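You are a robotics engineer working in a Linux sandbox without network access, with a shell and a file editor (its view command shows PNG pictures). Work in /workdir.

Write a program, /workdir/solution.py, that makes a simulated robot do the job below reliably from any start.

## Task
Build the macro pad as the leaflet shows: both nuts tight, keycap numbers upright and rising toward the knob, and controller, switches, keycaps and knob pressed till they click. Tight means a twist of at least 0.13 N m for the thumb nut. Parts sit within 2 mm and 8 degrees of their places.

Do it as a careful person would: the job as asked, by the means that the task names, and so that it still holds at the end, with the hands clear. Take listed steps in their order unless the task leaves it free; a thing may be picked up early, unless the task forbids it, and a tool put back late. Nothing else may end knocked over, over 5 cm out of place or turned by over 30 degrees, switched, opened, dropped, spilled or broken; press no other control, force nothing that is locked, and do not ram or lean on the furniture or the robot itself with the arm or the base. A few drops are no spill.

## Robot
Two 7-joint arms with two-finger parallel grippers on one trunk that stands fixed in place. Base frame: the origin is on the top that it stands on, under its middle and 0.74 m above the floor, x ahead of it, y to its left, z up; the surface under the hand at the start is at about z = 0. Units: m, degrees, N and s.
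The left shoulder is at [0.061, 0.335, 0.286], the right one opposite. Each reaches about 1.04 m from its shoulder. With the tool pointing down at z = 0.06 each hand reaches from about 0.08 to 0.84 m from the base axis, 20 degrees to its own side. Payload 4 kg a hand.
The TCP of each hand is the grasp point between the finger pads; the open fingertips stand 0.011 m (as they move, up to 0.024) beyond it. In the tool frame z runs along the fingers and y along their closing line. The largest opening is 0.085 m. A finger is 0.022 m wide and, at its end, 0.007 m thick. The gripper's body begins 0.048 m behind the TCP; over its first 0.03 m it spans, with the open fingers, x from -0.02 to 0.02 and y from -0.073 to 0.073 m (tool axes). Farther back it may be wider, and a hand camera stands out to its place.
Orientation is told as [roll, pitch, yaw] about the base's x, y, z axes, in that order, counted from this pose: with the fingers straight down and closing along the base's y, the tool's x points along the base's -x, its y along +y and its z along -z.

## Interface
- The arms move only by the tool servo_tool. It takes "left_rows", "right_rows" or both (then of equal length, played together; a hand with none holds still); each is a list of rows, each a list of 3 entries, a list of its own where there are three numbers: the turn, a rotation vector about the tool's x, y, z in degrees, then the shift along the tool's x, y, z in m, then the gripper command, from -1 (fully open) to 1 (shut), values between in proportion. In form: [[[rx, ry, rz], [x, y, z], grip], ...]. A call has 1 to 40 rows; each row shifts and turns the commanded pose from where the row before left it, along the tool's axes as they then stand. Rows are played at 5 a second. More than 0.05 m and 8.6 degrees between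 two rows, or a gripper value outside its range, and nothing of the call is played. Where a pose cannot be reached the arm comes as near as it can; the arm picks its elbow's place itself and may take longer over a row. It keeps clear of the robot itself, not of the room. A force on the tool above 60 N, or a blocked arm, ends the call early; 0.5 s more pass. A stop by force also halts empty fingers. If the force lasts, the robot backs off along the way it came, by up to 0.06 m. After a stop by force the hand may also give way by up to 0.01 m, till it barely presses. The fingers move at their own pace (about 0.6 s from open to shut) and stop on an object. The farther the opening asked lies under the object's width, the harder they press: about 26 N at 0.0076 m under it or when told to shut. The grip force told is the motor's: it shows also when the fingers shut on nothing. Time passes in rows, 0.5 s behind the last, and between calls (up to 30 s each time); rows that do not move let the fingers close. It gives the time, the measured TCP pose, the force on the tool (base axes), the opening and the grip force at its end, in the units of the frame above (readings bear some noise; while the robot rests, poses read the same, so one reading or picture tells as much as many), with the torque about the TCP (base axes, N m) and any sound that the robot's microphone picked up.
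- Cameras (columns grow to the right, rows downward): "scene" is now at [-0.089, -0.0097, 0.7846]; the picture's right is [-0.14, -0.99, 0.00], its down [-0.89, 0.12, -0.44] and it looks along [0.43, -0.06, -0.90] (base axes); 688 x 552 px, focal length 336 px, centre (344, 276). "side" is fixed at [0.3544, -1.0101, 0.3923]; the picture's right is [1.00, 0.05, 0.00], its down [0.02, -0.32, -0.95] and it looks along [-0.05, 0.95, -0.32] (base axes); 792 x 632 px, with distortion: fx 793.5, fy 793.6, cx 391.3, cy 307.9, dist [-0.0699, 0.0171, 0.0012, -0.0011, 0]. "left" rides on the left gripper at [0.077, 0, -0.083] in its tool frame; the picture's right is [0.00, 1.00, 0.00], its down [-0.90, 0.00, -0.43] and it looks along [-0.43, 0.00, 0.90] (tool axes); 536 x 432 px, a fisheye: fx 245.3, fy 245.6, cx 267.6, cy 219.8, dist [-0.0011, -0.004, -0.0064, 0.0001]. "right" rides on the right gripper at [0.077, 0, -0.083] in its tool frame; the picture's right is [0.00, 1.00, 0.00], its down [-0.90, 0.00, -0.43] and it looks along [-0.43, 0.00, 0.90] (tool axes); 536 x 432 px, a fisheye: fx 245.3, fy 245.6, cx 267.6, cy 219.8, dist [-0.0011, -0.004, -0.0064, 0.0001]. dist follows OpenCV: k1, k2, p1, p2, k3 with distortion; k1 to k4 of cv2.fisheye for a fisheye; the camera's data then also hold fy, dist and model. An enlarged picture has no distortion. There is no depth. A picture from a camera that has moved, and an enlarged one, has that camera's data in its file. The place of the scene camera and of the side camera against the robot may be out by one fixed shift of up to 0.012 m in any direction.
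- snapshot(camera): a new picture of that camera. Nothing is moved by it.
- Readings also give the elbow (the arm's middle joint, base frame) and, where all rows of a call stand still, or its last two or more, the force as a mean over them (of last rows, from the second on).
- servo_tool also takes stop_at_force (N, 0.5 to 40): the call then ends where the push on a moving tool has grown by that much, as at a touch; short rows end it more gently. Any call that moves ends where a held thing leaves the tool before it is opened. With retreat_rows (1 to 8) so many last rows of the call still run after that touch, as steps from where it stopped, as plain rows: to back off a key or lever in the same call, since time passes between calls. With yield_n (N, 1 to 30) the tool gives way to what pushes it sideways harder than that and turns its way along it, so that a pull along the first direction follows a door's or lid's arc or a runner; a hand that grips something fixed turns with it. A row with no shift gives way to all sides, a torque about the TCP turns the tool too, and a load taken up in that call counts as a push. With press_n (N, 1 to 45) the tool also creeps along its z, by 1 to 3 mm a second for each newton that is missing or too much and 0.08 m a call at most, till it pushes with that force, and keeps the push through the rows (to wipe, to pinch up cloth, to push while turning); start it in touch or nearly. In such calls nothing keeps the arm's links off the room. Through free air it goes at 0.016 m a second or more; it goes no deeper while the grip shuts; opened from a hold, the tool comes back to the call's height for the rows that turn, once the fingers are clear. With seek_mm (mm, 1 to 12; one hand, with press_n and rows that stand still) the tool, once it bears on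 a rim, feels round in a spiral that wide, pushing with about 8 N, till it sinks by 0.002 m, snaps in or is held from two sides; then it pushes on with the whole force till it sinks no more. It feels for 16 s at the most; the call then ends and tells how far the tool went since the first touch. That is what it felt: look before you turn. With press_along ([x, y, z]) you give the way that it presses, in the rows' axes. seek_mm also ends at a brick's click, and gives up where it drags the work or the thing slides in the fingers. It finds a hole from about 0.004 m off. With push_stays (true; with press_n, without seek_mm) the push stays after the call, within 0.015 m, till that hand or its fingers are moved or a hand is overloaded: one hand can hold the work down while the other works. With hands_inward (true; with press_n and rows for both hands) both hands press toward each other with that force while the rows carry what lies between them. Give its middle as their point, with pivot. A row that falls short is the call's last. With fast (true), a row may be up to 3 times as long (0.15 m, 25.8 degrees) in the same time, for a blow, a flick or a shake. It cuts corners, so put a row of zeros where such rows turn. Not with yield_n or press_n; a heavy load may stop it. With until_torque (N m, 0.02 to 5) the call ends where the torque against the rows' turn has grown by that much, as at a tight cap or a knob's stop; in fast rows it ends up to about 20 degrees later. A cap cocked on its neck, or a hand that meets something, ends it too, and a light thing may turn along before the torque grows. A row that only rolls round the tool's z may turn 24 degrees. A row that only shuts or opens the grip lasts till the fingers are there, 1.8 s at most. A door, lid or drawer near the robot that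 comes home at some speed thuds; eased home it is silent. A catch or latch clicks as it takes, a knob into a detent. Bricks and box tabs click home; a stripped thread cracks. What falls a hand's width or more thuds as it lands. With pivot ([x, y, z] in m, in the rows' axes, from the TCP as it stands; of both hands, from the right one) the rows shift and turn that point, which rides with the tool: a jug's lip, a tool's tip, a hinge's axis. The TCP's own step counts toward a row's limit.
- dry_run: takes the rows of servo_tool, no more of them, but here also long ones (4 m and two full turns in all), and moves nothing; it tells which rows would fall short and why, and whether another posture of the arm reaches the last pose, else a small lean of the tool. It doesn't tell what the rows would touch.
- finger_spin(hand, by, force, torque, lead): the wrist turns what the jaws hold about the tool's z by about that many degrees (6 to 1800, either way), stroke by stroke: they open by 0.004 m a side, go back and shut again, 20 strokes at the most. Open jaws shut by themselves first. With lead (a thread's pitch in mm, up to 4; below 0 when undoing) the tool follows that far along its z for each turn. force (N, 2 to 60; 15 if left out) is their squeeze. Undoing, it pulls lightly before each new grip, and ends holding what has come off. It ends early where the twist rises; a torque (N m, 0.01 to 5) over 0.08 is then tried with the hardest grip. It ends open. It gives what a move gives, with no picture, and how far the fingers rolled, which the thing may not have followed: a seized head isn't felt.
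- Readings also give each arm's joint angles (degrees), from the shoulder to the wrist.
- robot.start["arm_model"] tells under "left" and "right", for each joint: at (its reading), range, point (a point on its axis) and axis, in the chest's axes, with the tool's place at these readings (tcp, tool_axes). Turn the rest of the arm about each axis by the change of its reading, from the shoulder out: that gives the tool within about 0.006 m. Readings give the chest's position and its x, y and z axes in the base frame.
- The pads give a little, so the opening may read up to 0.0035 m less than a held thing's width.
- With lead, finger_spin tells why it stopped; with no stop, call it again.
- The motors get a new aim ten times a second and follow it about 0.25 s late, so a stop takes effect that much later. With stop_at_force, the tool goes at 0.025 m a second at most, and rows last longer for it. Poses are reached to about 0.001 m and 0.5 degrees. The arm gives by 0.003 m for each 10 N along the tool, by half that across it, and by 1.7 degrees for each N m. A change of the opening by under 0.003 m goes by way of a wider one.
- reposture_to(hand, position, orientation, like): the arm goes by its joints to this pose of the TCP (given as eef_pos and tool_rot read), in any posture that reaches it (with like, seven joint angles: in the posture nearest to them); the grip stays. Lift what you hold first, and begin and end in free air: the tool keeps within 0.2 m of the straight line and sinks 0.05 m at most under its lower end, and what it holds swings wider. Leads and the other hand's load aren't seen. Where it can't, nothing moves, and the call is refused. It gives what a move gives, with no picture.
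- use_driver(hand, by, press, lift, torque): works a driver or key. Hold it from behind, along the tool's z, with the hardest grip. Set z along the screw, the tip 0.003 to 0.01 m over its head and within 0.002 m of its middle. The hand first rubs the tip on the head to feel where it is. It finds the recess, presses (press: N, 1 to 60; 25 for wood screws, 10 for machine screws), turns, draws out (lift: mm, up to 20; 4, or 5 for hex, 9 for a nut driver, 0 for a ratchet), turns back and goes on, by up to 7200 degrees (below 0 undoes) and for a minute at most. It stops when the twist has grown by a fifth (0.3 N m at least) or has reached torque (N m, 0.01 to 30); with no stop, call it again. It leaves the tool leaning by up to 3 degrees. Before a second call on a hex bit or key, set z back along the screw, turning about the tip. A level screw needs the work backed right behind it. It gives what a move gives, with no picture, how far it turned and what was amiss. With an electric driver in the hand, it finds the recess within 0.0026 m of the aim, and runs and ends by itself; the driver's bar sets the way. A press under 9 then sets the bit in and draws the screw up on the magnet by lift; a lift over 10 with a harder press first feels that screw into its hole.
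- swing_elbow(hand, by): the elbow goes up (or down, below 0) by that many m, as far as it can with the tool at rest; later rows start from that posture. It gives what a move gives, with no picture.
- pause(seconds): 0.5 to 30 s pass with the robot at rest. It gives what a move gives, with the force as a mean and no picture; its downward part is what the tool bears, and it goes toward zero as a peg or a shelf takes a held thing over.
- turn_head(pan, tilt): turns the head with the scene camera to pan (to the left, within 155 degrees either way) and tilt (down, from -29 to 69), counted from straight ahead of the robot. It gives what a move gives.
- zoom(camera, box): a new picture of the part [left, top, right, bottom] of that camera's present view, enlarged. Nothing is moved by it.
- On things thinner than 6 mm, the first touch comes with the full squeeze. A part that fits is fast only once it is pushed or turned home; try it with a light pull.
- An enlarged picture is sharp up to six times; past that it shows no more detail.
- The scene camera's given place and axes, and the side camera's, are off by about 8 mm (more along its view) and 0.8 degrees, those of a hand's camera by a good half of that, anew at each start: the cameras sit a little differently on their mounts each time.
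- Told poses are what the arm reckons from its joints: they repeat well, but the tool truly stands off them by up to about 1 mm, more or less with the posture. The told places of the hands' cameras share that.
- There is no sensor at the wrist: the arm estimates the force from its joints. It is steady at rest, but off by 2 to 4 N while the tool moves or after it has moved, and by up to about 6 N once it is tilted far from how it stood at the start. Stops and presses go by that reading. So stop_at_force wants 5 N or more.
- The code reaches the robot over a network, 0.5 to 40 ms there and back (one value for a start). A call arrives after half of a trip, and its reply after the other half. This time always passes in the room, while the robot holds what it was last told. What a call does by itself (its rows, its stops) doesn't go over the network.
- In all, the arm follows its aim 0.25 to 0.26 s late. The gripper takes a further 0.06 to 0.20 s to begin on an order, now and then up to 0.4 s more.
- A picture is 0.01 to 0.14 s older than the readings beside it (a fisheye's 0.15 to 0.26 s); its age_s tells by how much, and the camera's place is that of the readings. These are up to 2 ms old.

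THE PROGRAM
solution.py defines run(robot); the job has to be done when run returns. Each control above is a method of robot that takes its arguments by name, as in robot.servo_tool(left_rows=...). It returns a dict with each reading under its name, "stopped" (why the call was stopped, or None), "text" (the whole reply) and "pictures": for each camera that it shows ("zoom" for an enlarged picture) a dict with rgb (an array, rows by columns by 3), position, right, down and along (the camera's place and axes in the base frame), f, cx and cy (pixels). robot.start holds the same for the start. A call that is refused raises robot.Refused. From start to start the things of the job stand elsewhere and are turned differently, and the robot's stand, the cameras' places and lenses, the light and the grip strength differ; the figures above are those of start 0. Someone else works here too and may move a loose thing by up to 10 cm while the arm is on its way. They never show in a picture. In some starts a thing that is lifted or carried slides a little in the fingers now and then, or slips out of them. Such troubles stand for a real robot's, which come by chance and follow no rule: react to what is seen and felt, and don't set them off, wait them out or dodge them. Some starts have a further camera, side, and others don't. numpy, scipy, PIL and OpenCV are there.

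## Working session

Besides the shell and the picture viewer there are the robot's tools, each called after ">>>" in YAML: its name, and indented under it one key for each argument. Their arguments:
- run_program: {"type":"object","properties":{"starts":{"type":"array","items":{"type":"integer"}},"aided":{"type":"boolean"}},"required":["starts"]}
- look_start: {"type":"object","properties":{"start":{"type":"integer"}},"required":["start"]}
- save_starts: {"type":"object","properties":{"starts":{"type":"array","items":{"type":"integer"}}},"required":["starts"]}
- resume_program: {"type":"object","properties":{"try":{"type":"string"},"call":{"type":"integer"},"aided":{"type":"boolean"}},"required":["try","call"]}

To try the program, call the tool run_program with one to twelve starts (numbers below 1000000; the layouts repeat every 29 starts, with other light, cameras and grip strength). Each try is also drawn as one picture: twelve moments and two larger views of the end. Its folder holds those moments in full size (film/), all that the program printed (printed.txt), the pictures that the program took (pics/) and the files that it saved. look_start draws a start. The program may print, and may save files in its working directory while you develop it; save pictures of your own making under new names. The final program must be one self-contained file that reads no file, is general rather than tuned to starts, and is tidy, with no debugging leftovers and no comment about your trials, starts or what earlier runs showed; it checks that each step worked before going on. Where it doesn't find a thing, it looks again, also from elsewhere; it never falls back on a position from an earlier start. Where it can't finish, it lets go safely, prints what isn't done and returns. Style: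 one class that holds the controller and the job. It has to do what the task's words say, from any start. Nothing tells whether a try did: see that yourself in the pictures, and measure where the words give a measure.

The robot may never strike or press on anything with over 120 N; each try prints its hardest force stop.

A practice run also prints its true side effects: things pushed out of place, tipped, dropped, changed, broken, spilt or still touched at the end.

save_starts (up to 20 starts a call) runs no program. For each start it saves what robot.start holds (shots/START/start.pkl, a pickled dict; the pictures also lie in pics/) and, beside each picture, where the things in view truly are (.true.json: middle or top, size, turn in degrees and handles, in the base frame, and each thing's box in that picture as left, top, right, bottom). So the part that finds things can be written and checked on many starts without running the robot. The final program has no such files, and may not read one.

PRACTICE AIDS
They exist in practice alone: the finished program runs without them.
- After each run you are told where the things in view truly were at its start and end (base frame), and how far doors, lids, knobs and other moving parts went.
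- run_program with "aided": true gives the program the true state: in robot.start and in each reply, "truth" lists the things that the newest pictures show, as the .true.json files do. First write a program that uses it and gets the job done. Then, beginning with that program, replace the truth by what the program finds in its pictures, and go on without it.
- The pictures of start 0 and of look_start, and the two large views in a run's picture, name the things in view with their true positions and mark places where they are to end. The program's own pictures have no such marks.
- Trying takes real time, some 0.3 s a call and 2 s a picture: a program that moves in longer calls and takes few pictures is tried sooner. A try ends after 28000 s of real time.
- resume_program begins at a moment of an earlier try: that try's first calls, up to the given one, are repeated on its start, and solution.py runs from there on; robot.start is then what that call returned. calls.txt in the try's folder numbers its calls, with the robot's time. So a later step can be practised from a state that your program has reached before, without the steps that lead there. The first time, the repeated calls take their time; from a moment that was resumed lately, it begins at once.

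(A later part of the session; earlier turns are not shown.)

View /tmp/m.png

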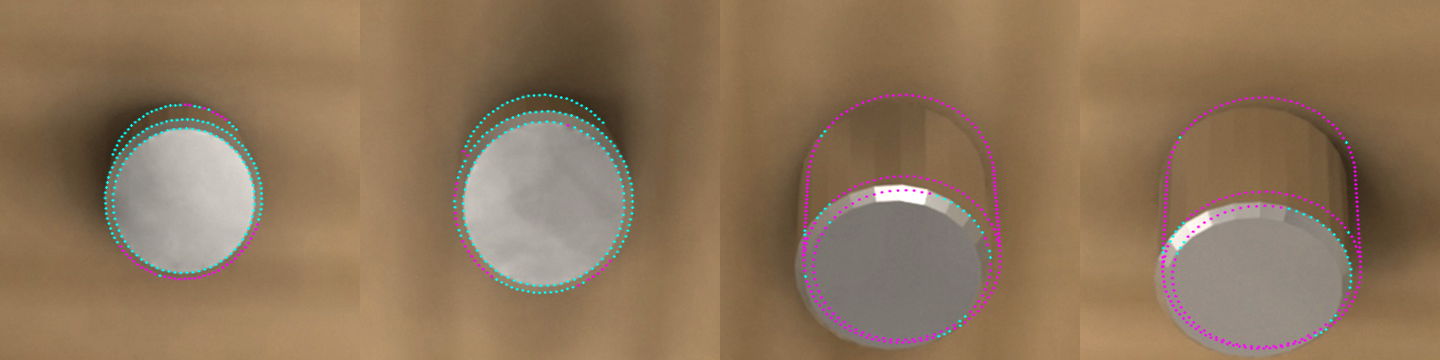

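```bash
cd /workdir; ls; wc -l src/*; cat build.py; cat src/p0_head.py src/p1_shapes.py src/p2_parts.py
```

```text
__pycache__
build.py
dev
devlib.py
dump.py
mont.py
pics
runs
shots
solution.py
src
start0
summ.py
   86 src/p0_head.py
   86 src/p1_shapes.py
  149 src/p2_parts.py
  126 src/p3a_vision.py
  168 src/p3b_find.py
  145 src/p4_arm.py
  195 src/p6a_robot.py
  164 src/p6b_look.py
  199 src/p6c_carry.py
  331 src/p6d_job.py
 1649 total
import sys,glob,json,re
src=''.join(open(f).read() for f in sorted(glob.glob('/workdir/src/p*.py')))
if sys.argv[1:2]==['final']:
    src=''.join(l for l in src.splitlines(True) if not l.rstrip().endswith('#dev'))
else:
    cfg=dict(a.split('=') for a in sys.argv[1:]); cfg={k:(v if k=='state' else json.loads(v)) for k,v in cfg.items()}
    json.dump(cfg,open('/workdir/dev/cfg.json','w'))
    hooks=open('/workdir/dev/hooks.py').read()
    src=src.replace("def run(robot):",hooks+"\n\ndef run(robot):")
open('/workdir/solution.py','w').write(src); compile(src,'solution.py','exec'); print(len(src.splitlines()),'lines')
"""Builds the macro pad: board, plate, nuts, controller, switches, keycaps and knob, in that order.

Every part is found by its colour, measured by fitting an edge model to hand camera pictures,
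measured again in the fingers, and led to its seat by what the same camera sees of the seat.
Lengths are in m, but the shapes of the parts are written in mm.
"""
import itertools
from types import SimpleNamespace as Record

import cv2
import numpy as np
from scipy.spatial.transform import Rotation

MM = 0.001
UP = np.array([0.0, 0.0, 1.0])
TABLE_LOW, TABLE_HIGH = (-0.12, -0.85), (0.9, 0.85)  # the stretch of the base frame's x and y that is searched


# ---------------------------------------------------------------- poses (4 x 4 matrices)

def shift(x=0.0, y=0.0, z=0.0):
    pose = np.eye(4)
    pose[:3, 3] = x, y, z
    return pose


def turn(axis, degrees):
    i, j = {"x": (1, 2), "y": (2, 0), "z": (0, 1)}[axis]
    c, s = np.cos(np.radians(degrees)), np.sin(np.radians(degrees))
    pose = np.eye(4)
    pose[i, i], pose[i, j], pose[j, i], pose[j, j] = c, -s, s, c
    return pose


def frame(axes, origin):
    pose = np.eye(4)
    pose[:3, :3], pose[:3, 3] = axes, origin
    return pose


def inverse(pose):
    return frame(pose[:3, :3].T, -pose[:3, :3].T @ pose[:3, 3])


def apply(pose, points):
    return np.asarray(points) @ pose[:3, :3].T + pose[:3, 3]


def moved(pose, step):
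    """The pose shifted by step[:3] and turned about its own origin by the rotation vector step[3:]."""
    return frame(Rotation.from_rotvec(step[3:]).as_matrix() @ pose[:3, :3], pose[:3, 3] + step[:3])


def difference(pose, other):
    """The step that takes `other` to `pose`."""
    return np.r_[pose[:3, 3] - other[:3, 3], Rotation.from_matrix(pose[:3, :3] @ other[:3, :3].T).as_rotvec()]


def raised(pose, height):
    return shift(z=height) @ pose


def distance(pose, other):
    return float(np.linalg.norm(pose[:3, 3] - other[:3, 3]))


def angle(pose, other):
    return float(np.degrees(np.arccos(np.clip((np.sum(pose[:3, :3] * other[:3, :3]) - 1) / 2, -1, 1))))


def tilt(pose):
    return float(np.degrees(np.arccos(np.clip(pose[2, 2], -1, 1))))


def heading(pose):
    return float(np.degrees(np.arctan2(pose[1, 0], pose[0, 0])))


def levelled(pose):
    """The pose laid flat on the table."""
    return shift(*pose[:2, 3]) @ turn("z", heading(pose))


def unit(vectors):
    return vectors / np.maximum(np.linalg.norm(vectors, axis=-1, keepdims=True), 1e-12)


# ---------------------------------------------------------------- shapes

def oblong(half_x, half_y, cut=0.0, at=(0, 0)):
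    """Counterclockwise outline of a rectangle, with its corners cut off if asked."""
    x, y = half_x, half_y
    half = [(x, -y + cut), (x, y - cut), (x - cut, y), (-x + cut, y)] if cut else [(x, -y), (x, y)]
    return np.vstack([half, np.negative(half)]) + at


def ring(radius, at=(0, 0), sides=24, start=0.0):
    angles = np.radians(start) + np.arange(sides) * 2 * np.pi / sides
    return radius * np.c_[np.cos(angles), np.sin(angles)] + at


def solid(colour, lower, z0, z1, upper=None, edges="bst"):
    """A convex body between two outlines. The edges that show: bottom, top, and sharp or round sides."""
    low = np.c_[lower, np.full(len(lower), z0)] * MM
    high = np.c_[lower if upper is None else upper, np.full(len(lower), z1)] * MM
    low_next, high_next = np.roll(low, -1, 0), np.roll(high, -1, 0)
    sides = unit(np.cross(low_next - low, high - low))
    tops = np.tile(UP, (len(low), 1))
    kinds = {"b": (low, low_next, sides, -tops, False), "t": (high, high_next, sides, tops, False),
             "s": (low, high, sides, np.roll(sides, 1, 0), False), "r": (low, high, sides, np.roll(sides, 1, 0), True)}
    planes = np.vstack([np.c_[sides, -np.sum(sides * low, 1)], [0, 0, 1, -z1 * MM], [0, 0, -1, z0 * MM]])
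    return Record(colour=colour, lines=[kinds[kind] for kind in edges], planes=planes, corners=np.vstack([low, high]))


def block(x0, x1, y0, y1, top, bottom=0.0):
    """An upright box, given in m."""
    return solid(None, np.array([(x1, y0), (x1, y1), (x0, y1), (x0, y0)]) / MM, bottom / MM, top / MM, edges="t")


def mark(colour, outline, z, facing=1):
    """An outline drawn on a flat face, or the rim of a hole in it."""
    points = np.c_[outline, np.full(len(outline), z)] * MM
    normals = np.tile(UP * facing, (len(points), 1))
    return Record(colour=colour, lines=[(points, np.roll(points, -1, 0), normals, normals, False)],
                  planes=None, corners=points)


def placed(pieces, pose):
    """The pieces, moved by the pose."""
    axes, result = pose[:3, :3].T, []
    for piece in pieces:
        lines = [(apply(pose, starts), apply(pose, ends), firsts @ axes, seconds @ axes, rounded)
                 for starts, ends, firsts, seconds, rounded in piece.lines]
        result.append(Record(colour=piece.colour, lines=lines, corners=apply(pose, piece.corners),
                             planes=None if piece.planes is None else piece.planes @ inverse(pose)))
    return result


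def edge_model(pieces, spacing):
    """Points along the pieces' edges, each with its direction and the normals of the faces beside it."""
    rows = []
    for piece in pieces:
        for starts, ends, firsts, seconds, rounded in piece.lines:
            counts = np.linalg.norm(ends - starts, axis=1) / (spacing * MM)
            counts = np.maximum(1, np.minimum(counts, 20 + counts / 4) + 0.37).astype(int)
            line = np.repeat(np.arange(len(counts)), counts)
            share = (np.arange(len(line)) - (np.cumsum(counts) - counts)[line] + 0.5) / counts[line]
            steps = (ends - starts)[line]
            rows.append(np.c_[starts[line] + share[:, None] * steps, unit(steps), firsts[line], seconds[line],
                              np.full(len(line), rounded)])
    rows = np.vstack(rows)
    bodies = [piece for piece in pieces if piece.planes is not None]
    return Record(pieces=pieces, points=rows[:, :3], along=rows[:, 3:6], first=rows[:, 6:9], second=rows[:, 9:12],
                  rounded=rows[:, 12] > 0, planes=np.vstack([body.planes for body in bodies]),
                  starts=np.cumsum([0] + [len(body.planes) for body in bodies[:-1]]),
                  corners=np.vstack([body.corners for body in bodies]))


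def hidden(model, points, eye):
    """Which points the model's bodies hide from the eye (all in the model's frame)."""
    outside = points @ model.planes[:, :3].T + model.planes[:, 3] + 0.04 * MM
    rate = (eye - points) @ model.planes[:, :3].T
    crossing = -outside / np.where(np.abs(rate) < 1e-12, 1e-12, rate)
    enter = np.maximum.reduceat(np.where(rate < 0, crossing, 0.0), model.starts, axis=1)
    leave = np.minimum.reduceat(np.where(rate >= 0, crossing, 1.0), model.starts, axis=1)
    return (enter < leave).any(1)


def gaps(model, points):
    """About how far each point lies outside the model's bodies."""
    outside = points @ model.planes[:, :3].T + model.planes[:, 3]
    return np.maximum.reduceat(outside, model.starts, axis=1).min(1)

# ---------------------------------------------------------------- the kit
# The pad's frame: x toward the knob, y away from the yellow stripe, z up from the table.

KEYS = [(-47.625 + 19.05 * i, y) for i, y in enumerate((-6, -2, 3, 6, 3, -2))]
STUDS = [(-76, 5), (76, 5)]
CAP_COLOURS = ("red", "orange", "yellow", "green", "blue", "purple")
BOARD_LEVEL, PLATE_LEVEL, PLATE_TOP = 18.0, 19.6, 24.55
PITCH = 0.8 * MM


def base_shape():
    pieces = [solid("dark", oblong(131, 30, 0.8), 0, 10, edges="t"),
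              mark("yellow", oblong(126.5, 2.2, at=(0, -26.5)), 11.2)]
    for x, y in ((-119, 16), (0, 17), (119, 16)):
        pieces += [solid("yellow", ring(3.55, (x, side * y), 6, 30), 11, 18) for side in (-1, 1)]
    for at in STUDS:
        pieces += [solid("yellow", ring(5.55, at, 6, 30), 11, 18), solid("grey", ring(2.5, at, 16), 18, 33, edges="r"),
                   solid("grey", ring(2.5, at, 16), 33, 34, ring(1.5, at, 16), edges="t")]
    return edge_model(pieces, 1.0)


def board_shape():
    pieces = [solid("green", oblong(126, 22), 0, 1.6)]
    pieces += [mark(None, ring(2.85, at, 16), 1.6) for at in STUDS + KEYS]
    pieces += [solid("dark", oblong(2.15, 17.2, at=(-112 + x, 0)), 1.6, 6.6) for x in (-7.62, 7.62)]
    pieces += [solid("grey", oblong(6, 6, at=(112, 0)), 1.6, 8.1), solid("grey", ring(3, (112, 0)), 8.1, 21, edges="r"),
               solid("grey", ring(3, (112, 0)), 21, 21.8, ring(2, (112, 0)), edges="t")]
    return edge_model(pieces, 1.0)


def plate_shape():
    pieces = [solid("grey", oblong(87, 22), 0, 5)]
    pieces += [mark("wood", oblong(7.1, 7.1, at=at), 5) for at in KEYS]
    pieces += [mark("wood", ring(2.8, at, 16), 5) for at in STUDS]
    return edge_model(pieces, 1.0)


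def nut_shape():
    return edge_model([solid("yellow", ring(6.2, sides=16), 0, 2.5, edges="br"),
                       solid("yellow", ring(9, sides=16), 2.5, 11.5, edges="brt"),
                       solid("yellow", ring(9, sides=16), 11.5, 12, ring(8.5, sides=16), edges="t"),
                       mark(None, ring(2.55, sides=16), 12), mark(None, ring(2.55, sides=16), 0, -1)], 0.7)


def controller_shape():
    pieces = [solid("blue", oblong(9, 16.45), 6.4, 8), solid("dark", oblong(3.5, 3.5, at=(0, -3)), 8, 9),
              solid("grey", oblong(4.4, 3.45, 0.7, at=(0, 13.9)), 8, 11, edges="bt")]
    for x in (-7.62, 7.62):
        pieces += [solid("dark", oblong(1.25, 15.25, at=(x, 0)), 4, 6.4, edges="b"),
                   solid(None, oblong(0.4, 14.4, at=(x, 0)), 0, 4, edges="")]
        pieces += [mark(None, oblong(0.42, 0.42, at=(x, 2.54 * (i - 5.5))), 8.9) for i in range(12)]
    return edge_model(pieces, 0.7)


def switch_shape():
    return edge_model([solid("dark", ring(2, sides=12), -7.7, -4.9, edges="br"),
                       solid("dark", oblong(6.4, 6.4), -4.9, 0, oblong(6.95, 6.95), edges="bs"),
                       solid("grey", oblong(7.8, 7.8, 0.7), 0, 1, edges="bt"),
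                       solid("grey", oblong(6.95, 6.95, 0.55), 1, 6.5, oblong(5.8, 5.8, 0.55), edges="bt"),
                       mark("red", oblong(3, 3), 6.6),
                       solid("red", oblong(2.04, 0.67), 6.6, 10.25, edges="st"),
                       solid("red", oblong(0.67, 2.04), 6.6, 10.25, edges="st")], 0.6)


def keycap_shape(colour):
    return edge_model([solid(colour, oblong(9, 9, 0.6), 0, 11.7, oblong(7.4, 7.4, 0.6))], 0.6)


def knob_shape():
    return edge_model([solid(None, ring(10), 0, 15, edges="brt"), solid("grey", ring(10), 15, 16, ring(9), edges="t"),
                       mark(None, ring(3.2, sides=16), 0, -1)], 0.7)


def finger_reach(opening):
    """How far the fingertips stand beyond the TCP at this opening."""
    return np.sqrt((59.4 * MM) ** 2 - (opening / 2 - 4.9 * MM) ** 2) - 35.1 * MM


def pads_shape(opening):
    """The two finger pads in the tool's frame."""
    arc = np.radians([0, 30, 60, 90])
    corner = np.c_[7.4 + 3.6 * np.cos(arc), 3.6 * np.sin(arc) - 3.6]
    outline = np.vstack([(11, -37.2), corner, corner[::-1] * (-1, 1), (-11, -37.2)])
    pad = [solid(None, outline, 0, 1.57, edges="bt"), solid(None, outline, 1.57, 6.6, edges="")]
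    for side in (-1, 1):
        pad += placed([mark(None, oblong(3.3, 18, at=(-3.3 * side, -19.2)), 11)], turn("y", 90 * side))
    place = shift(y=-opening / 2, z=finger_reach(opening)) @ turn("x", 90)
    return edge_model(placed(pad, place) + placed(pad, turn("z", 180) @ place), 0.8)


def fingers_shape(opening):
    """The gripper as plain blocks in the tool's frame: the pads, their thicker backs and the body."""
    inner, tip = opening / 2, finger_reach(opening)
    finger = [block(-0.011, 0.011, inner, inner + 0.007, tip, tip - 0.038),
              block(-0.008, 0.008, inner, inner + 0.014, tip - 0.007, tip - 0.038),
              block(-0.016, 0.016, inner + 0.003, inner + 0.04, tip - 0.038, -0.08)]
    body = block(-0.02, 0.02, -0.073, 0.073, -0.048, -0.078)
    return edge_model(finger + placed(finger, turn("z", 180)) + [body], 2.0)


def make_part(name, model, colours, area, lies, likeness, sides, band, lowest, seats, entry, slack, top, **more):
    """What the robot knows of a kind of part (mm and degrees).

    colours, area: how it shows from above. lies: how it can rest, as (heading of the tilt's axis, tilt).
    likeness: the turn after which its shape is the same. sides: the headings across which it may be gripped,
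    each with half the width and half the length of the face. band: the heights between which the pads hold it.
    lowest: how low on it the fingertips may be. entry: how far above its seat it first meets it.
    slack: the least and the most that it may be above its seat when let go. top: where to press on it.
    taper: how its faces slope. clear: the share of its edges that a picture must show.
    started: the height under which it is surely in its seat.
    """
    restings = [turn("x", by) @ turn("z", -about) for about, by in lies]
    restings = [raised(pose, -apply(pose, model.corners)[:, 2].min()) for pose in restings]
    low, high = model.corners.min(0), model.corners.max(0)
    usual = dict(long=False, round=False, legend=False, clicks=False, taper=0, clear=0.45, started=(entry - 1) * MM)
    return Record(**{**usual, **more}, name=name, model=model, colours=colours, area=area, restings=restings,
                  likeness=likeness, sides=sides, band=np.multiply(band, MM), lowest=lowest * MM,
                  middle=(low + high) / 2, radius=np.linalg.norm(high - low) / 2, entry=entry * MM,
                  seats=[shift(*np.multiply(seat, MM)) for seat in seats], slack=np.multiply(slack, MM),
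                  top=np.multiply(top, MM))


def make_kit():
    flat = dict(long=True, clear=0.55, started=6 * MM)
    return Record(
        base=make_part("base", base_shape(), ("dark", "yellow"), 15700, [(0, 0)], 360,
                       [(90, 30, 12)], (1, 10), 1, [], 0, (0, 0), (0, 0, 11), **flat),
        board=make_part("board", board_shape(), ("green",), 11000, [(0, 0)], 360,
                        [(90, 22, 30)], (0, 1.6), -4, [(0, 0, BOARD_LEVEL)], 16, (-1, 4), (0, 0, 1.6), **flat),
        plate=make_part("plate", plate_shape(), ("grey",), 7600, [(0, 0)], 360,
                        [(90, 22, 30)], (0, 5), 0.8, [(0, 0, PLATE_LEVEL)], 14.4, (-1, 4), (0, -10, 5), **flat),
        nut=make_part("nut", nut_shape(), ("yellow",), 260, [(0, 0), (11.25, 90), (0, 180)], 22.5,
                      [(by, 8.83, 1.7) for by in np.arange(11.25, 180, 22.5)], (2.5, 11.5), 2.5,
                      [(*at, PLATE_TOP) for at in STUDS], 9.5, (0, 4), (0, 0, 12), round=True, started=6.5 * MM),
        controller=make_part("controller", controller_shape(), ("blue",), 480,
                             [(0, 0), (0, 180), (90, 101), (270, 101)], 360, [(0, 9, 15)], (4.5, 8), 4,
                             [(-112, 0, BOARD_LEVEL + 2.6)], 4, (1.5, 2), (0, -2, 9), clicks=True),
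        switch=make_part("switch", switch_shape(), ("grey", "red"), 250,
                         [(0, by) for by in (0, 31.3, 74, 110, 136)], 90, [(0, 7.8, 7), (90, 7.8, 7)], (0, 1), -2.2,
                         [(*at, PLATE_TOP) for at in KEYS], 8, (2, 4), (0, 0, 10.25),
                         clicks=True, taper=11.8, started=5 * MM),
        caps=[make_part(f"keycap F{i + 1}", keycap_shape(colour), (colour,), 330, [(0, 0), (0, 97.8), (0, 180)], 90,
                        [(0, 9, 7), (90, 9, 7)], (1, 11.7), 2, [(*KEYS[i], PLATE_TOP + 6.5)], 4, (1.5, 2),
                        (0, 0, 11.7), clicks=True, taper=7.8, legend=True)
              for i, colour in enumerate(CAP_COLOURS)],
        knob=make_part("knob", knob_shape(), ("grey",), 260, [(0, 0), (0, 90), (0, 180)], 15,
                       [(by, 9.9, 1.3) for by in np.arange(7.5, 180, 15)], (1, 15), 3,
                       [(112, 0, BOARD_LEVEL + 10)], 12, (4, 5), (0, 0, 16), clicks=True, round=True, clear=0.4))
```

```bash
cd /workdir; cat src/p3a_vision.py src/p3b_find.py
```

```text
# ---------------------------------------------------------------- pictures and model fitting

def make_view(picture, pose=None):
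    """A pinhole picture with its camera pose (x right, y down, z along) and a smoothed copy."""
    if pose is None:
        pose = camera_pose(picture)
    rgb = np.ascontiguousarray(picture["rgb"][:, :, :3])
    tone = cv2.GaussianBlur(rgb.astype(np.float32), (0, 0), 0.9)
    return Record(rgb=rgb, tone=tone, pose=pose, f=picture["f"], covers=[],
                  centre=np.array([picture["cx"], picture["cy"]]) - 0.5, size=np.array(rgb.shape[1::-1]))


def camera_pose(picture):
    axes = np.array([picture["right"], picture["down"], picture["along"]], float).T
    return frame(Rotation.from_matrix(axes).as_matrix(), picture["position"])


def project(view, points):
    seen = apply(inverse(view.pose), points)
    return seen[..., :2] / np.maximum(seen[..., 2:], 1e-3) * view.f + view.centre


def on_level(view, pixels, z):
    """Where the pixels' rays meet the level plane at height z."""
    flat = (np.asarray(pixels, float) - view.centre) / view.f
    rays = np.concatenate([flat, np.ones_like(flat[..., :1])], -1) @ view.pose[:3, :3].T
    return view.pose[:3, 3] + rays * (z - view.pose[2, 3]) / np.minimum(rays[..., 2:], -0.05)


def sample(image, pixels):
    pixels = pixels.astype(np.float32)
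    return cv2.remap(image, pixels[..., 0], pixels[..., 1], cv2.INTER_LINEAR, borderMode=cv2.BORDER_REPLICATE)


def visible_edges(model, pose, view, most=700):
    """The edge points that the view should show: their indices, pixels and normals in the picture."""
    eye = apply(inverse(pose), view.pose[:3, 3])
    sight = unit(eye - model.points)
    first, second = np.sum(sight * model.first, 1), np.sum(sight * model.second, 1)
    shown = np.where(model.rounded, first * second < 0, np.maximum(first, second) > 0.03)
    pixels = project(view, apply(pose, model.points))
    shown &= ((pixels > 4) & (pixels < view.size - 5)).all(1) & (np.abs(np.sum(sight * model.along, 1)) < 0.97)
    index = np.flatnonzero(shown)
    index = index[np.linspace(0, len(index) - 1, min(len(index), most)).astype(int)]
    index = index[~hidden(model, model.points[index], eye)]
    for cover, place in view.covers:
        back = inverse(place)
        index = index[~hidden(cover, apply(back @ pose, model.points[index]), apply(back, view.pose[:3, 3]))]
    ahead = project(view, apply(pose, model.points[index] + 0.1 * MM * model.along[index]))
    along = unit(ahead - pixels[index])
    return index, pixels[index], np.c_[-along[:, 1], along[:, 0]]


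def nearest_edges(view, pixels, normals, reach):
    """For each point the offset along its normal to the likeliest edge in the picture, and its clearness."""
    steps = np.arange(-int(2.5 * reach) - 3, int(2.5 * reach) + 4)
    line = pixels[:, None] + steps[None, :, None] * normals[:, None]
    side = 1.5 * np.c_[normals[:, 1], -normals[:, 0]][:, None]
    profile = sum(sample(view.tone, line + k * side) for k in (-1, 0, 1)) / 3
    slope = np.linalg.norm(profile[:, 2:] - profile[:, :-2], axis=2) / 2
    before, peak, after = slope[:, :-2], slope[:, 1:-1], slope[:, 2:]
    offset = steps[2:-2] + np.clip((after - before) / (2 * np.maximum(2 * peak - before - after, 1e-6)), -0.5, 0.5)
    faint = 0.045 * (profile[:, 2:-2].mean(2) + 25)
    clear = np.where((peak >= before) & (peak > after), peak ** 2 / (peak ** 2 + faint ** 2), 0.0)
    best = np.argmax(clear * np.exp(-0.5 * (offset / reach) ** 2), axis=1)
    rows = np.arange(len(pixels))
    return offset[rows, best], clear[rows, best]


def edge_terms(model, pose, view, reach, most=700):
    """Offsets to the picture's edges, their weights, and how they change with a step of the pose."""
    index, pixels, normals = visible_edges(model, pose, view, most)
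    if not len(index):
        return np.zeros(0), np.zeros(0), np.zeros((0, 6)), np.zeros((0, 3))
    offset, clear = nearest_edges(view, pixels, normals, reach)
    points = apply(pose, model.points[index])
    seen = apply(inverse(view.pose), points)
    slope = np.c_[normals, -np.sum(normals * seen[:, :2], 1) / seen[:, 2]] * view.f / seen[:, 2:]
    slope = slope @ view.pose[:3, :3].T
    weight = clear * np.exp(-0.5 * (offset / reach) ** 2)
    return offset, weight, np.c_[slope, np.cross(points - pose[:3, 3], slope)], points


def fit(model, pose, views, leeway, reaches=(8, 5, 3, 2, 1.3), axes=np.eye(3)):
    """Pulls the model onto the views' edges. `leeway` is how far off it may be: along the axes (mm) and about them."""
    prior, spread = pose, np.r_[np.multiply(leeway[:3], MM), np.radians(leeway[3:])]
    scaled = np.kron(np.eye(2), axes) / spread
    stiffness = scaled @ scaled.T
    for reach in reaches:
        for _ in range(4):
            matrix, pull = stiffness.copy(), stiffness @ difference(prior, pose)
            for view in views:
                offset, weight, slopes, _ = edge_terms(model, pose, view, reach)
                weight = weight / (4 * reach ** 2)
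                matrix += slopes.T @ (slopes * weight[:, None])
                pull += slopes.T @ (offset * weight)
            step = np.linalg.solve(matrix, pull)
            pose = moved(pose, step)
            if np.abs(step[:3]).max() < 0.01 * MM * reach and np.abs(step[3:]).max() < 0.0005 * reach:
                break
    return pose


def match(model, pose, views, reach=1.5, most=700):
    """The share of the model's visible edges that the views bear out."""
    weights = np.concatenate([edge_terms(model, pose, view, reach, most)[1] for view in views])
    return float(weights.sum() / max(len(weights), 40))


def coarser(view, factor):
    """The view with so many times fewer pixels to a side."""
    tone = cv2.resize(view.tone, None, fx=1 / factor, fy=1 / factor, interpolation=cv2.INTER_AREA)
    return Record(tone=tone, pose=view.pose, f=view.f / factor, covers=view.covers,
                  centre=(view.centre + 0.5) / factor - 0.5, size=np.array(tone.shape[1::-1]))


def search(model, starts, views, leeway, factor, axes=np.eye(3)):
    """Fits the model from the likeliest of many starts, first in coarser views, and gives the best pose."""
    rough = [coarser(view, factor) for view in views]
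    starts = sorted(starts, key=lambda start: -match(model, start, rough, 3, 150))[:20]
    poses = [fit(model, start, rough, leeway, (5, 3, 2, 1.3), axes) for start in starts]
    poses = sorted(poses, key=lambda pose: -match(model, pose, rough))[:5]
    poses = [fit(model, pose, views, leeway, (5, 3, 2, 1.3), axes) for pose in poses]
    return max(poses, key=lambda pose: match(model, pose, views))



# ---------------------------------------------------------------- finding parts by colour
# A tint is log(red / green), log(green / blue) and a little of log(green), less that of the table's wood.

TINTS = {"wood": (0, 0, 0), "brown": (0.11, 0.12, -0.08), "grey": (-0.16, -0.27, 0.04), "dark": (-0.19, -0.3, -0.14),
         "red": (0.66, -0.08, -0.12), "orange": (0.4, 0.4, -0.06), "yellow": (0.05, 0.74, -0.02),
         "green": (-0.76, 0.13, -0.04), "blue": (-0.42, -0.68, -0.08), "purple": (0.15, -0.7, -0.09)}
SUPPORTS = (0, 0.01, 0.022)  # the heights at which a small part may lie: on the table, on a tray, on the pad


def add_tints(view):
    logs = np.log(view.tone + 5)
    tint = np.dstack([logs[..., 0] - logs[..., 1], logs[..., 1] - logs[..., 2], 0.18 * logs[..., 1]])
    few = np.ascontiguousarray(tint[::4, ::4])
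    woody = (np.abs(few[..., :2] - (0.2, 0.35)) < (0.17, 0.24)).all(2)
    wood = np.zeros_like(few) + (np.median(few[woody], 0) if woody.any() else np.float32([0.15, 0.28, 0.8]))
    for limit, blur in ((0.14, 20), (0.1, 12), (0.07, 8)):
        near = (np.linalg.norm((few - wood)[..., :2], axis=2) < limit).astype(np.float32)
        total = cv2.GaussianBlur(few * near[..., None], (0, 0), blur) + 0.01 * wood
        wood = total / (cv2.GaussianBlur(near, (0, 0), blur)[..., None] + 0.01)
    view.tint = tint - cv2.resize(wood, tuple(view.size))
    return view


def unlike(tint, colour):
    """From 0 where the tint is that of the colour to 1 where it is quite another."""
    wanted = np.float32(TINTS[colour])
    return np.minimum(np.linalg.norm(tint - wanted, axis=-1) / (0.22 + 0.5 * np.linalg.norm(wanted[:2])), 1)


def gain(tint, colour):
    """How much better the colour explains the tint than the bare table does."""
    return np.minimum(unlike(tint, "wood"), unlike(tint, "brown")) - unlike(tint, colour)


def ground_plan(view, level, cell):
    """The view's tints as from straight above, on a grid of places, and which of these the view shows."""
    seen = on_level(view, np.array([(0, 0), (0, 1), (1, 0), (1, 1)]) * view.size, level)
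    low, high = (np.clip(bound, TABLE_LOW, TABLE_HIGH) for bound in (seen.min(0)[:2], seen.max(0)[:2]))
    x, y = np.meshgrid(*(np.arange(a, b + 2 * cell, cell) for a, b in zip(low, high)), indexing="ij")
    places = np.dstack([x, y, np.full_like(x, level)])
    pixels = project(view, places)
    return Record(places=places, tint=sample(view.tint, pixels), shown=((pixels > 0) & (pixels < view.size - 1)).all(2))


def spots(part, view):
    """Places with a patch of the part's colours and size, each with a score and a heading, the best first."""
    cell = 3 * MM if part.long else 1.5 * MM
    plan = ground_plan(view, 0.01, cell)
    gains = np.max([gain(plan.tint, colour) for colour in part.colours], axis=0) * plan.shown
    gains = np.maximum(gains, 0).astype(np.float32)
    half = np.abs(part.model.corners[:, :2]).max(0) if part.long else np.full(2, np.sqrt(part.area) / 2 * MM)
    steps = np.arange(-int(1.1 * half[0] / cell) - 8, int(1.1 * half[0] / cell) + 9) * cell
    grid = np.stack(np.meshgrid(steps, steps, indexing="ij"), -1)
    headings, scores = range(0, 180, 3) if part.long else [0], []
    for by in headings:
        beyond = (np.abs(grid @ turn("z", by)[:2, :2]) - half).max(2)
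        inner, border = beyond < -1 * MM, (beyond > 3.5 * MM) & (beyond < 10 * MM)
        kernel = inner / inner.sum() - border / border.sum()
        scores.append(cv2.filter2D(gains, -1, kernel.astype(np.float32), borderType=cv2.BORDER_CONSTANT))
    best, which = np.max(scores, 0), np.argmax(scores, 0)
    best *= cv2.erode(np.uint8(plan.shown), np.ones((19, 19), np.uint8), borderValue=0)
    peaks = (best == cv2.dilate(best, np.ones((15, 15), np.uint8))) & (best > 0.13)
    found = [Record(place=plan.places[i, j], score=float(best[i, j]), heading=headings[which[i, j]])
             for i, j in zip(*np.nonzero(peaks))]
    return sorted(found, key=lambda spot: -spot.score)


def window(view, point, half, count):
    """A square part of the view round a point, `half` m to each side, with its gain for each colour."""
    scale = count / 2 / (half * view.f / apply(inverse(view.pose), point)[2])
    corner = project(view, point) - count / 2 / scale
    tint = cv2.warpAffine(view.tint, np.c_[scale * np.eye(2), -scale * corner], (count, count))
    return Record(pose=view.pose, f=view.f * scale, centre=(view.centre - corner) * scale, count=count,
                  gains=[gain(tint, colour) for colour in TINTS])


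def paint(model, pose, view, shape):
    """The number of the colour that the model would show at each pixel; -1 where it has none."""
    canvas = np.full(shape, -1, np.int32)
    eye = apply(inverse(pose), view.pose[:3, 3])
    for piece in sorted((p for p in model.pieces if p.colour), key=lambda p: -abs(p.corners[:, 2].mean() - eye[2])):
        outline = cv2.convexHull(np.int32(8 * project(view, apply(pose, piece.corners))))
        cv2.fillConvexPoly(canvas, outline, list(TINTS).index(piece.colour), cv2.LINE_8, 3)
    return canvas


def colour_fit(part, pose, patch, margin):
    """The pose, slid by up to `margin` pixels to where the part's colours fit the window best, and how well."""
    inner = Record(pose=patch.pose, f=patch.f, centre=patch.centre - margin)
    canvas = paint(part.model, pose, inner, (patch.count - 2 * margin,) * 2)
    scores = np.zeros((2 * margin + 1,) * 2, np.float32)
    for number in np.unique(canvas[canvas >= 0]):
        scores += cv2.matchTemplate(patch.gains[number], np.float32(canvas == number), cv2.TM_CCORR)
    _, total, _, at = cv2.minMaxLoc(scores)
    middle = apply(pose, part.middle)
    slid = on_level(patch, project(patch, middle) + at - margin, middle[2])
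    return Record(pose=shift(*(slid - middle)) @ pose, total=total, share=total / max(np.sum(canvas >= 0), 1))


def recognise(part, spot, wide, close):
    """The part's pose at the spot, from a wide and a close view, and how well the edges bear it out."""
    room = (0.025 if part.long else 0.012)
    patch = window(wide, spot.place, part.radius + room, 200 if part.long else 80)
    margin = int(patch.count / 2 * 0.7 * room / (part.radius + room))
    guesses = []
    for resting in part.restings:
        level = abs(resting[2, 2]) > 0.99
        for by in (0, 180) if part.long else np.arange(0, part.likeness if level else 360, 15):
            pose = raised(turn("z", spot.heading + by) @ resting, 0.008 * part.long)
            middle = apply(pose, part.middle)
            place = on_level(wide, project(wide, spot.place), middle[2])
            guesses.append(colour_fit(part, shift(*(place - middle)) @ pose, patch, margin))
    guesses.sort(key=lambda guess: -guess.total)
    results = []
    for guess, support in itertools.product(guesses[:8], [0] if part.long else SUPPORTS):
        leeway = (20, 20, 10, 10, 10, 10) if part.long else (5, 5, 2, 4, 4, 15)
        sight = close.pose[:3, 3] - guess.pose[:3, 3]
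        pose = fit(part.model, shift(*sight * support / sight[2]) @ guess.pose, [close], leeway, (14, 8, 5, 3, 2, 1.3))
        colours = colour_fit(part, pose, patch, 1)
        edges = match(part.model, pose, [close])
        afloat = 0 if part.long else min(20 * abs(apply(pose, part.model.corners)[:, 2].min()), 0.08)
        results.append(Record(pose=pose, edges=edges, colours=colours.share, patch=patch,
                              score=edges + colours.total / max(guesses[0].total, 1) - afloat))
    return max(results, key=lambda result: result.score)


def read_legend(pose, view):
    """The keycap's pose turned so that its x runs along the writing, and by how much that way wins."""
    steps = np.arange(-5.9, 6, 0.2)
    x, y = np.meshgrid(steps, steps)
    top = np.dstack([x, y, np.full_like(x, 11.7)]) * MM
    letter = (x > -4.35) & (y > -2.43) & (y < 3.24) & ((x < -3.1) | (x < -0.15) & ((y > 2.25) | (abs(y - 0.08) < 0.46)))
    letter = cv2.GaussianBlur(np.float32(letter), (0, 0), 1)[12:50, 4:31]
    scores = []
    for by in range(0, 360, 90):
        face = sample(view.tone, project(view, apply(pose @ turn("z", by), top)))
        ink = np.linalg.norm(face - np.median(face, axis=(0, 1)), axis=2).astype(np.float32)
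        scores.append(cv2.matchTemplate(ink[8:54, :35], letter, cv2.TM_CCOEFF_NORMED).max())
    return pose @ turn("z", 90 * np.argmax(scores)), float(np.diff(np.sort(scores))[-1])


def measure_room(view):
    """Walls, the leaflet and other tall things, as solids, from a view of the whole table."""
    plan = ground_plan(view, 0, 4 * MM)
    x, y = plan.places[..., 0], plan.places[..., 1]
    wood = cv2.morphologyEx(np.uint8((unlike(plan.tint, "wood") < 0.55) & plan.shown), cv2.MORPH_OPEN, np.ones((3, 3)))
    lefts, backs = np.where(wood, y, 0).max(1), np.where(wood, x, 0).max(0)
    left, back = np.percentile(lefts[lefts > 0], 60), np.percentile(backs[backs > 0], 70)
    tall = (wood == 0) & (x > 0.42) & (x < back - 0.02) & (y < left - 0.02) & plan.shown
    tall = cv2.morphologyEx(np.uint8(tall), cv2.MORPH_OPEN, np.ones((22, 22)), borderValue=0)
    count, numbers = cv2.connectedComponents(tall)
    lean = turn("z", -90) @ turn("x", 60)
    sheet = edge_model(placed([solid(None, oblong(213, 152, at=(0, 152)), -2, 0, edges="t")], lean), 4)
    wedge = solid(None, oblong(90, 213, at=(90, 0)), 0, 263, oblong(14, 213, at=(166, 0)))
    solids = [block(-1, 2, left, left + 1, 2), block(back - 0.02, back + 1, -2, 2, 2)]
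    for number in range(1, count):
        patch = numbers == number
        front = patch & (x < x[patch].min() + 0.07)
        starts = [shift(x[patch].min() + ahead, (y[front].min() + y[front].max()) / 2) for ahead in (0, 0.025, 0.05)]
        poses = [fit(sheet, start, [view], (30, 30, 1, 0.3, 0.3, 10), (12, 8, 5, 3, 2, 1.3)) for start in starts]
        pose = max(poses, key=lambda pose: match(sheet, pose, [view]))
        if match(sheet, pose, [view]) > 0.7:
            solids += placed([wedge], pose)
        else:
            solids.append(block(x[patch].min(), back, y[patch].min(), y[patch].max(), 0.3))
    return solids
```

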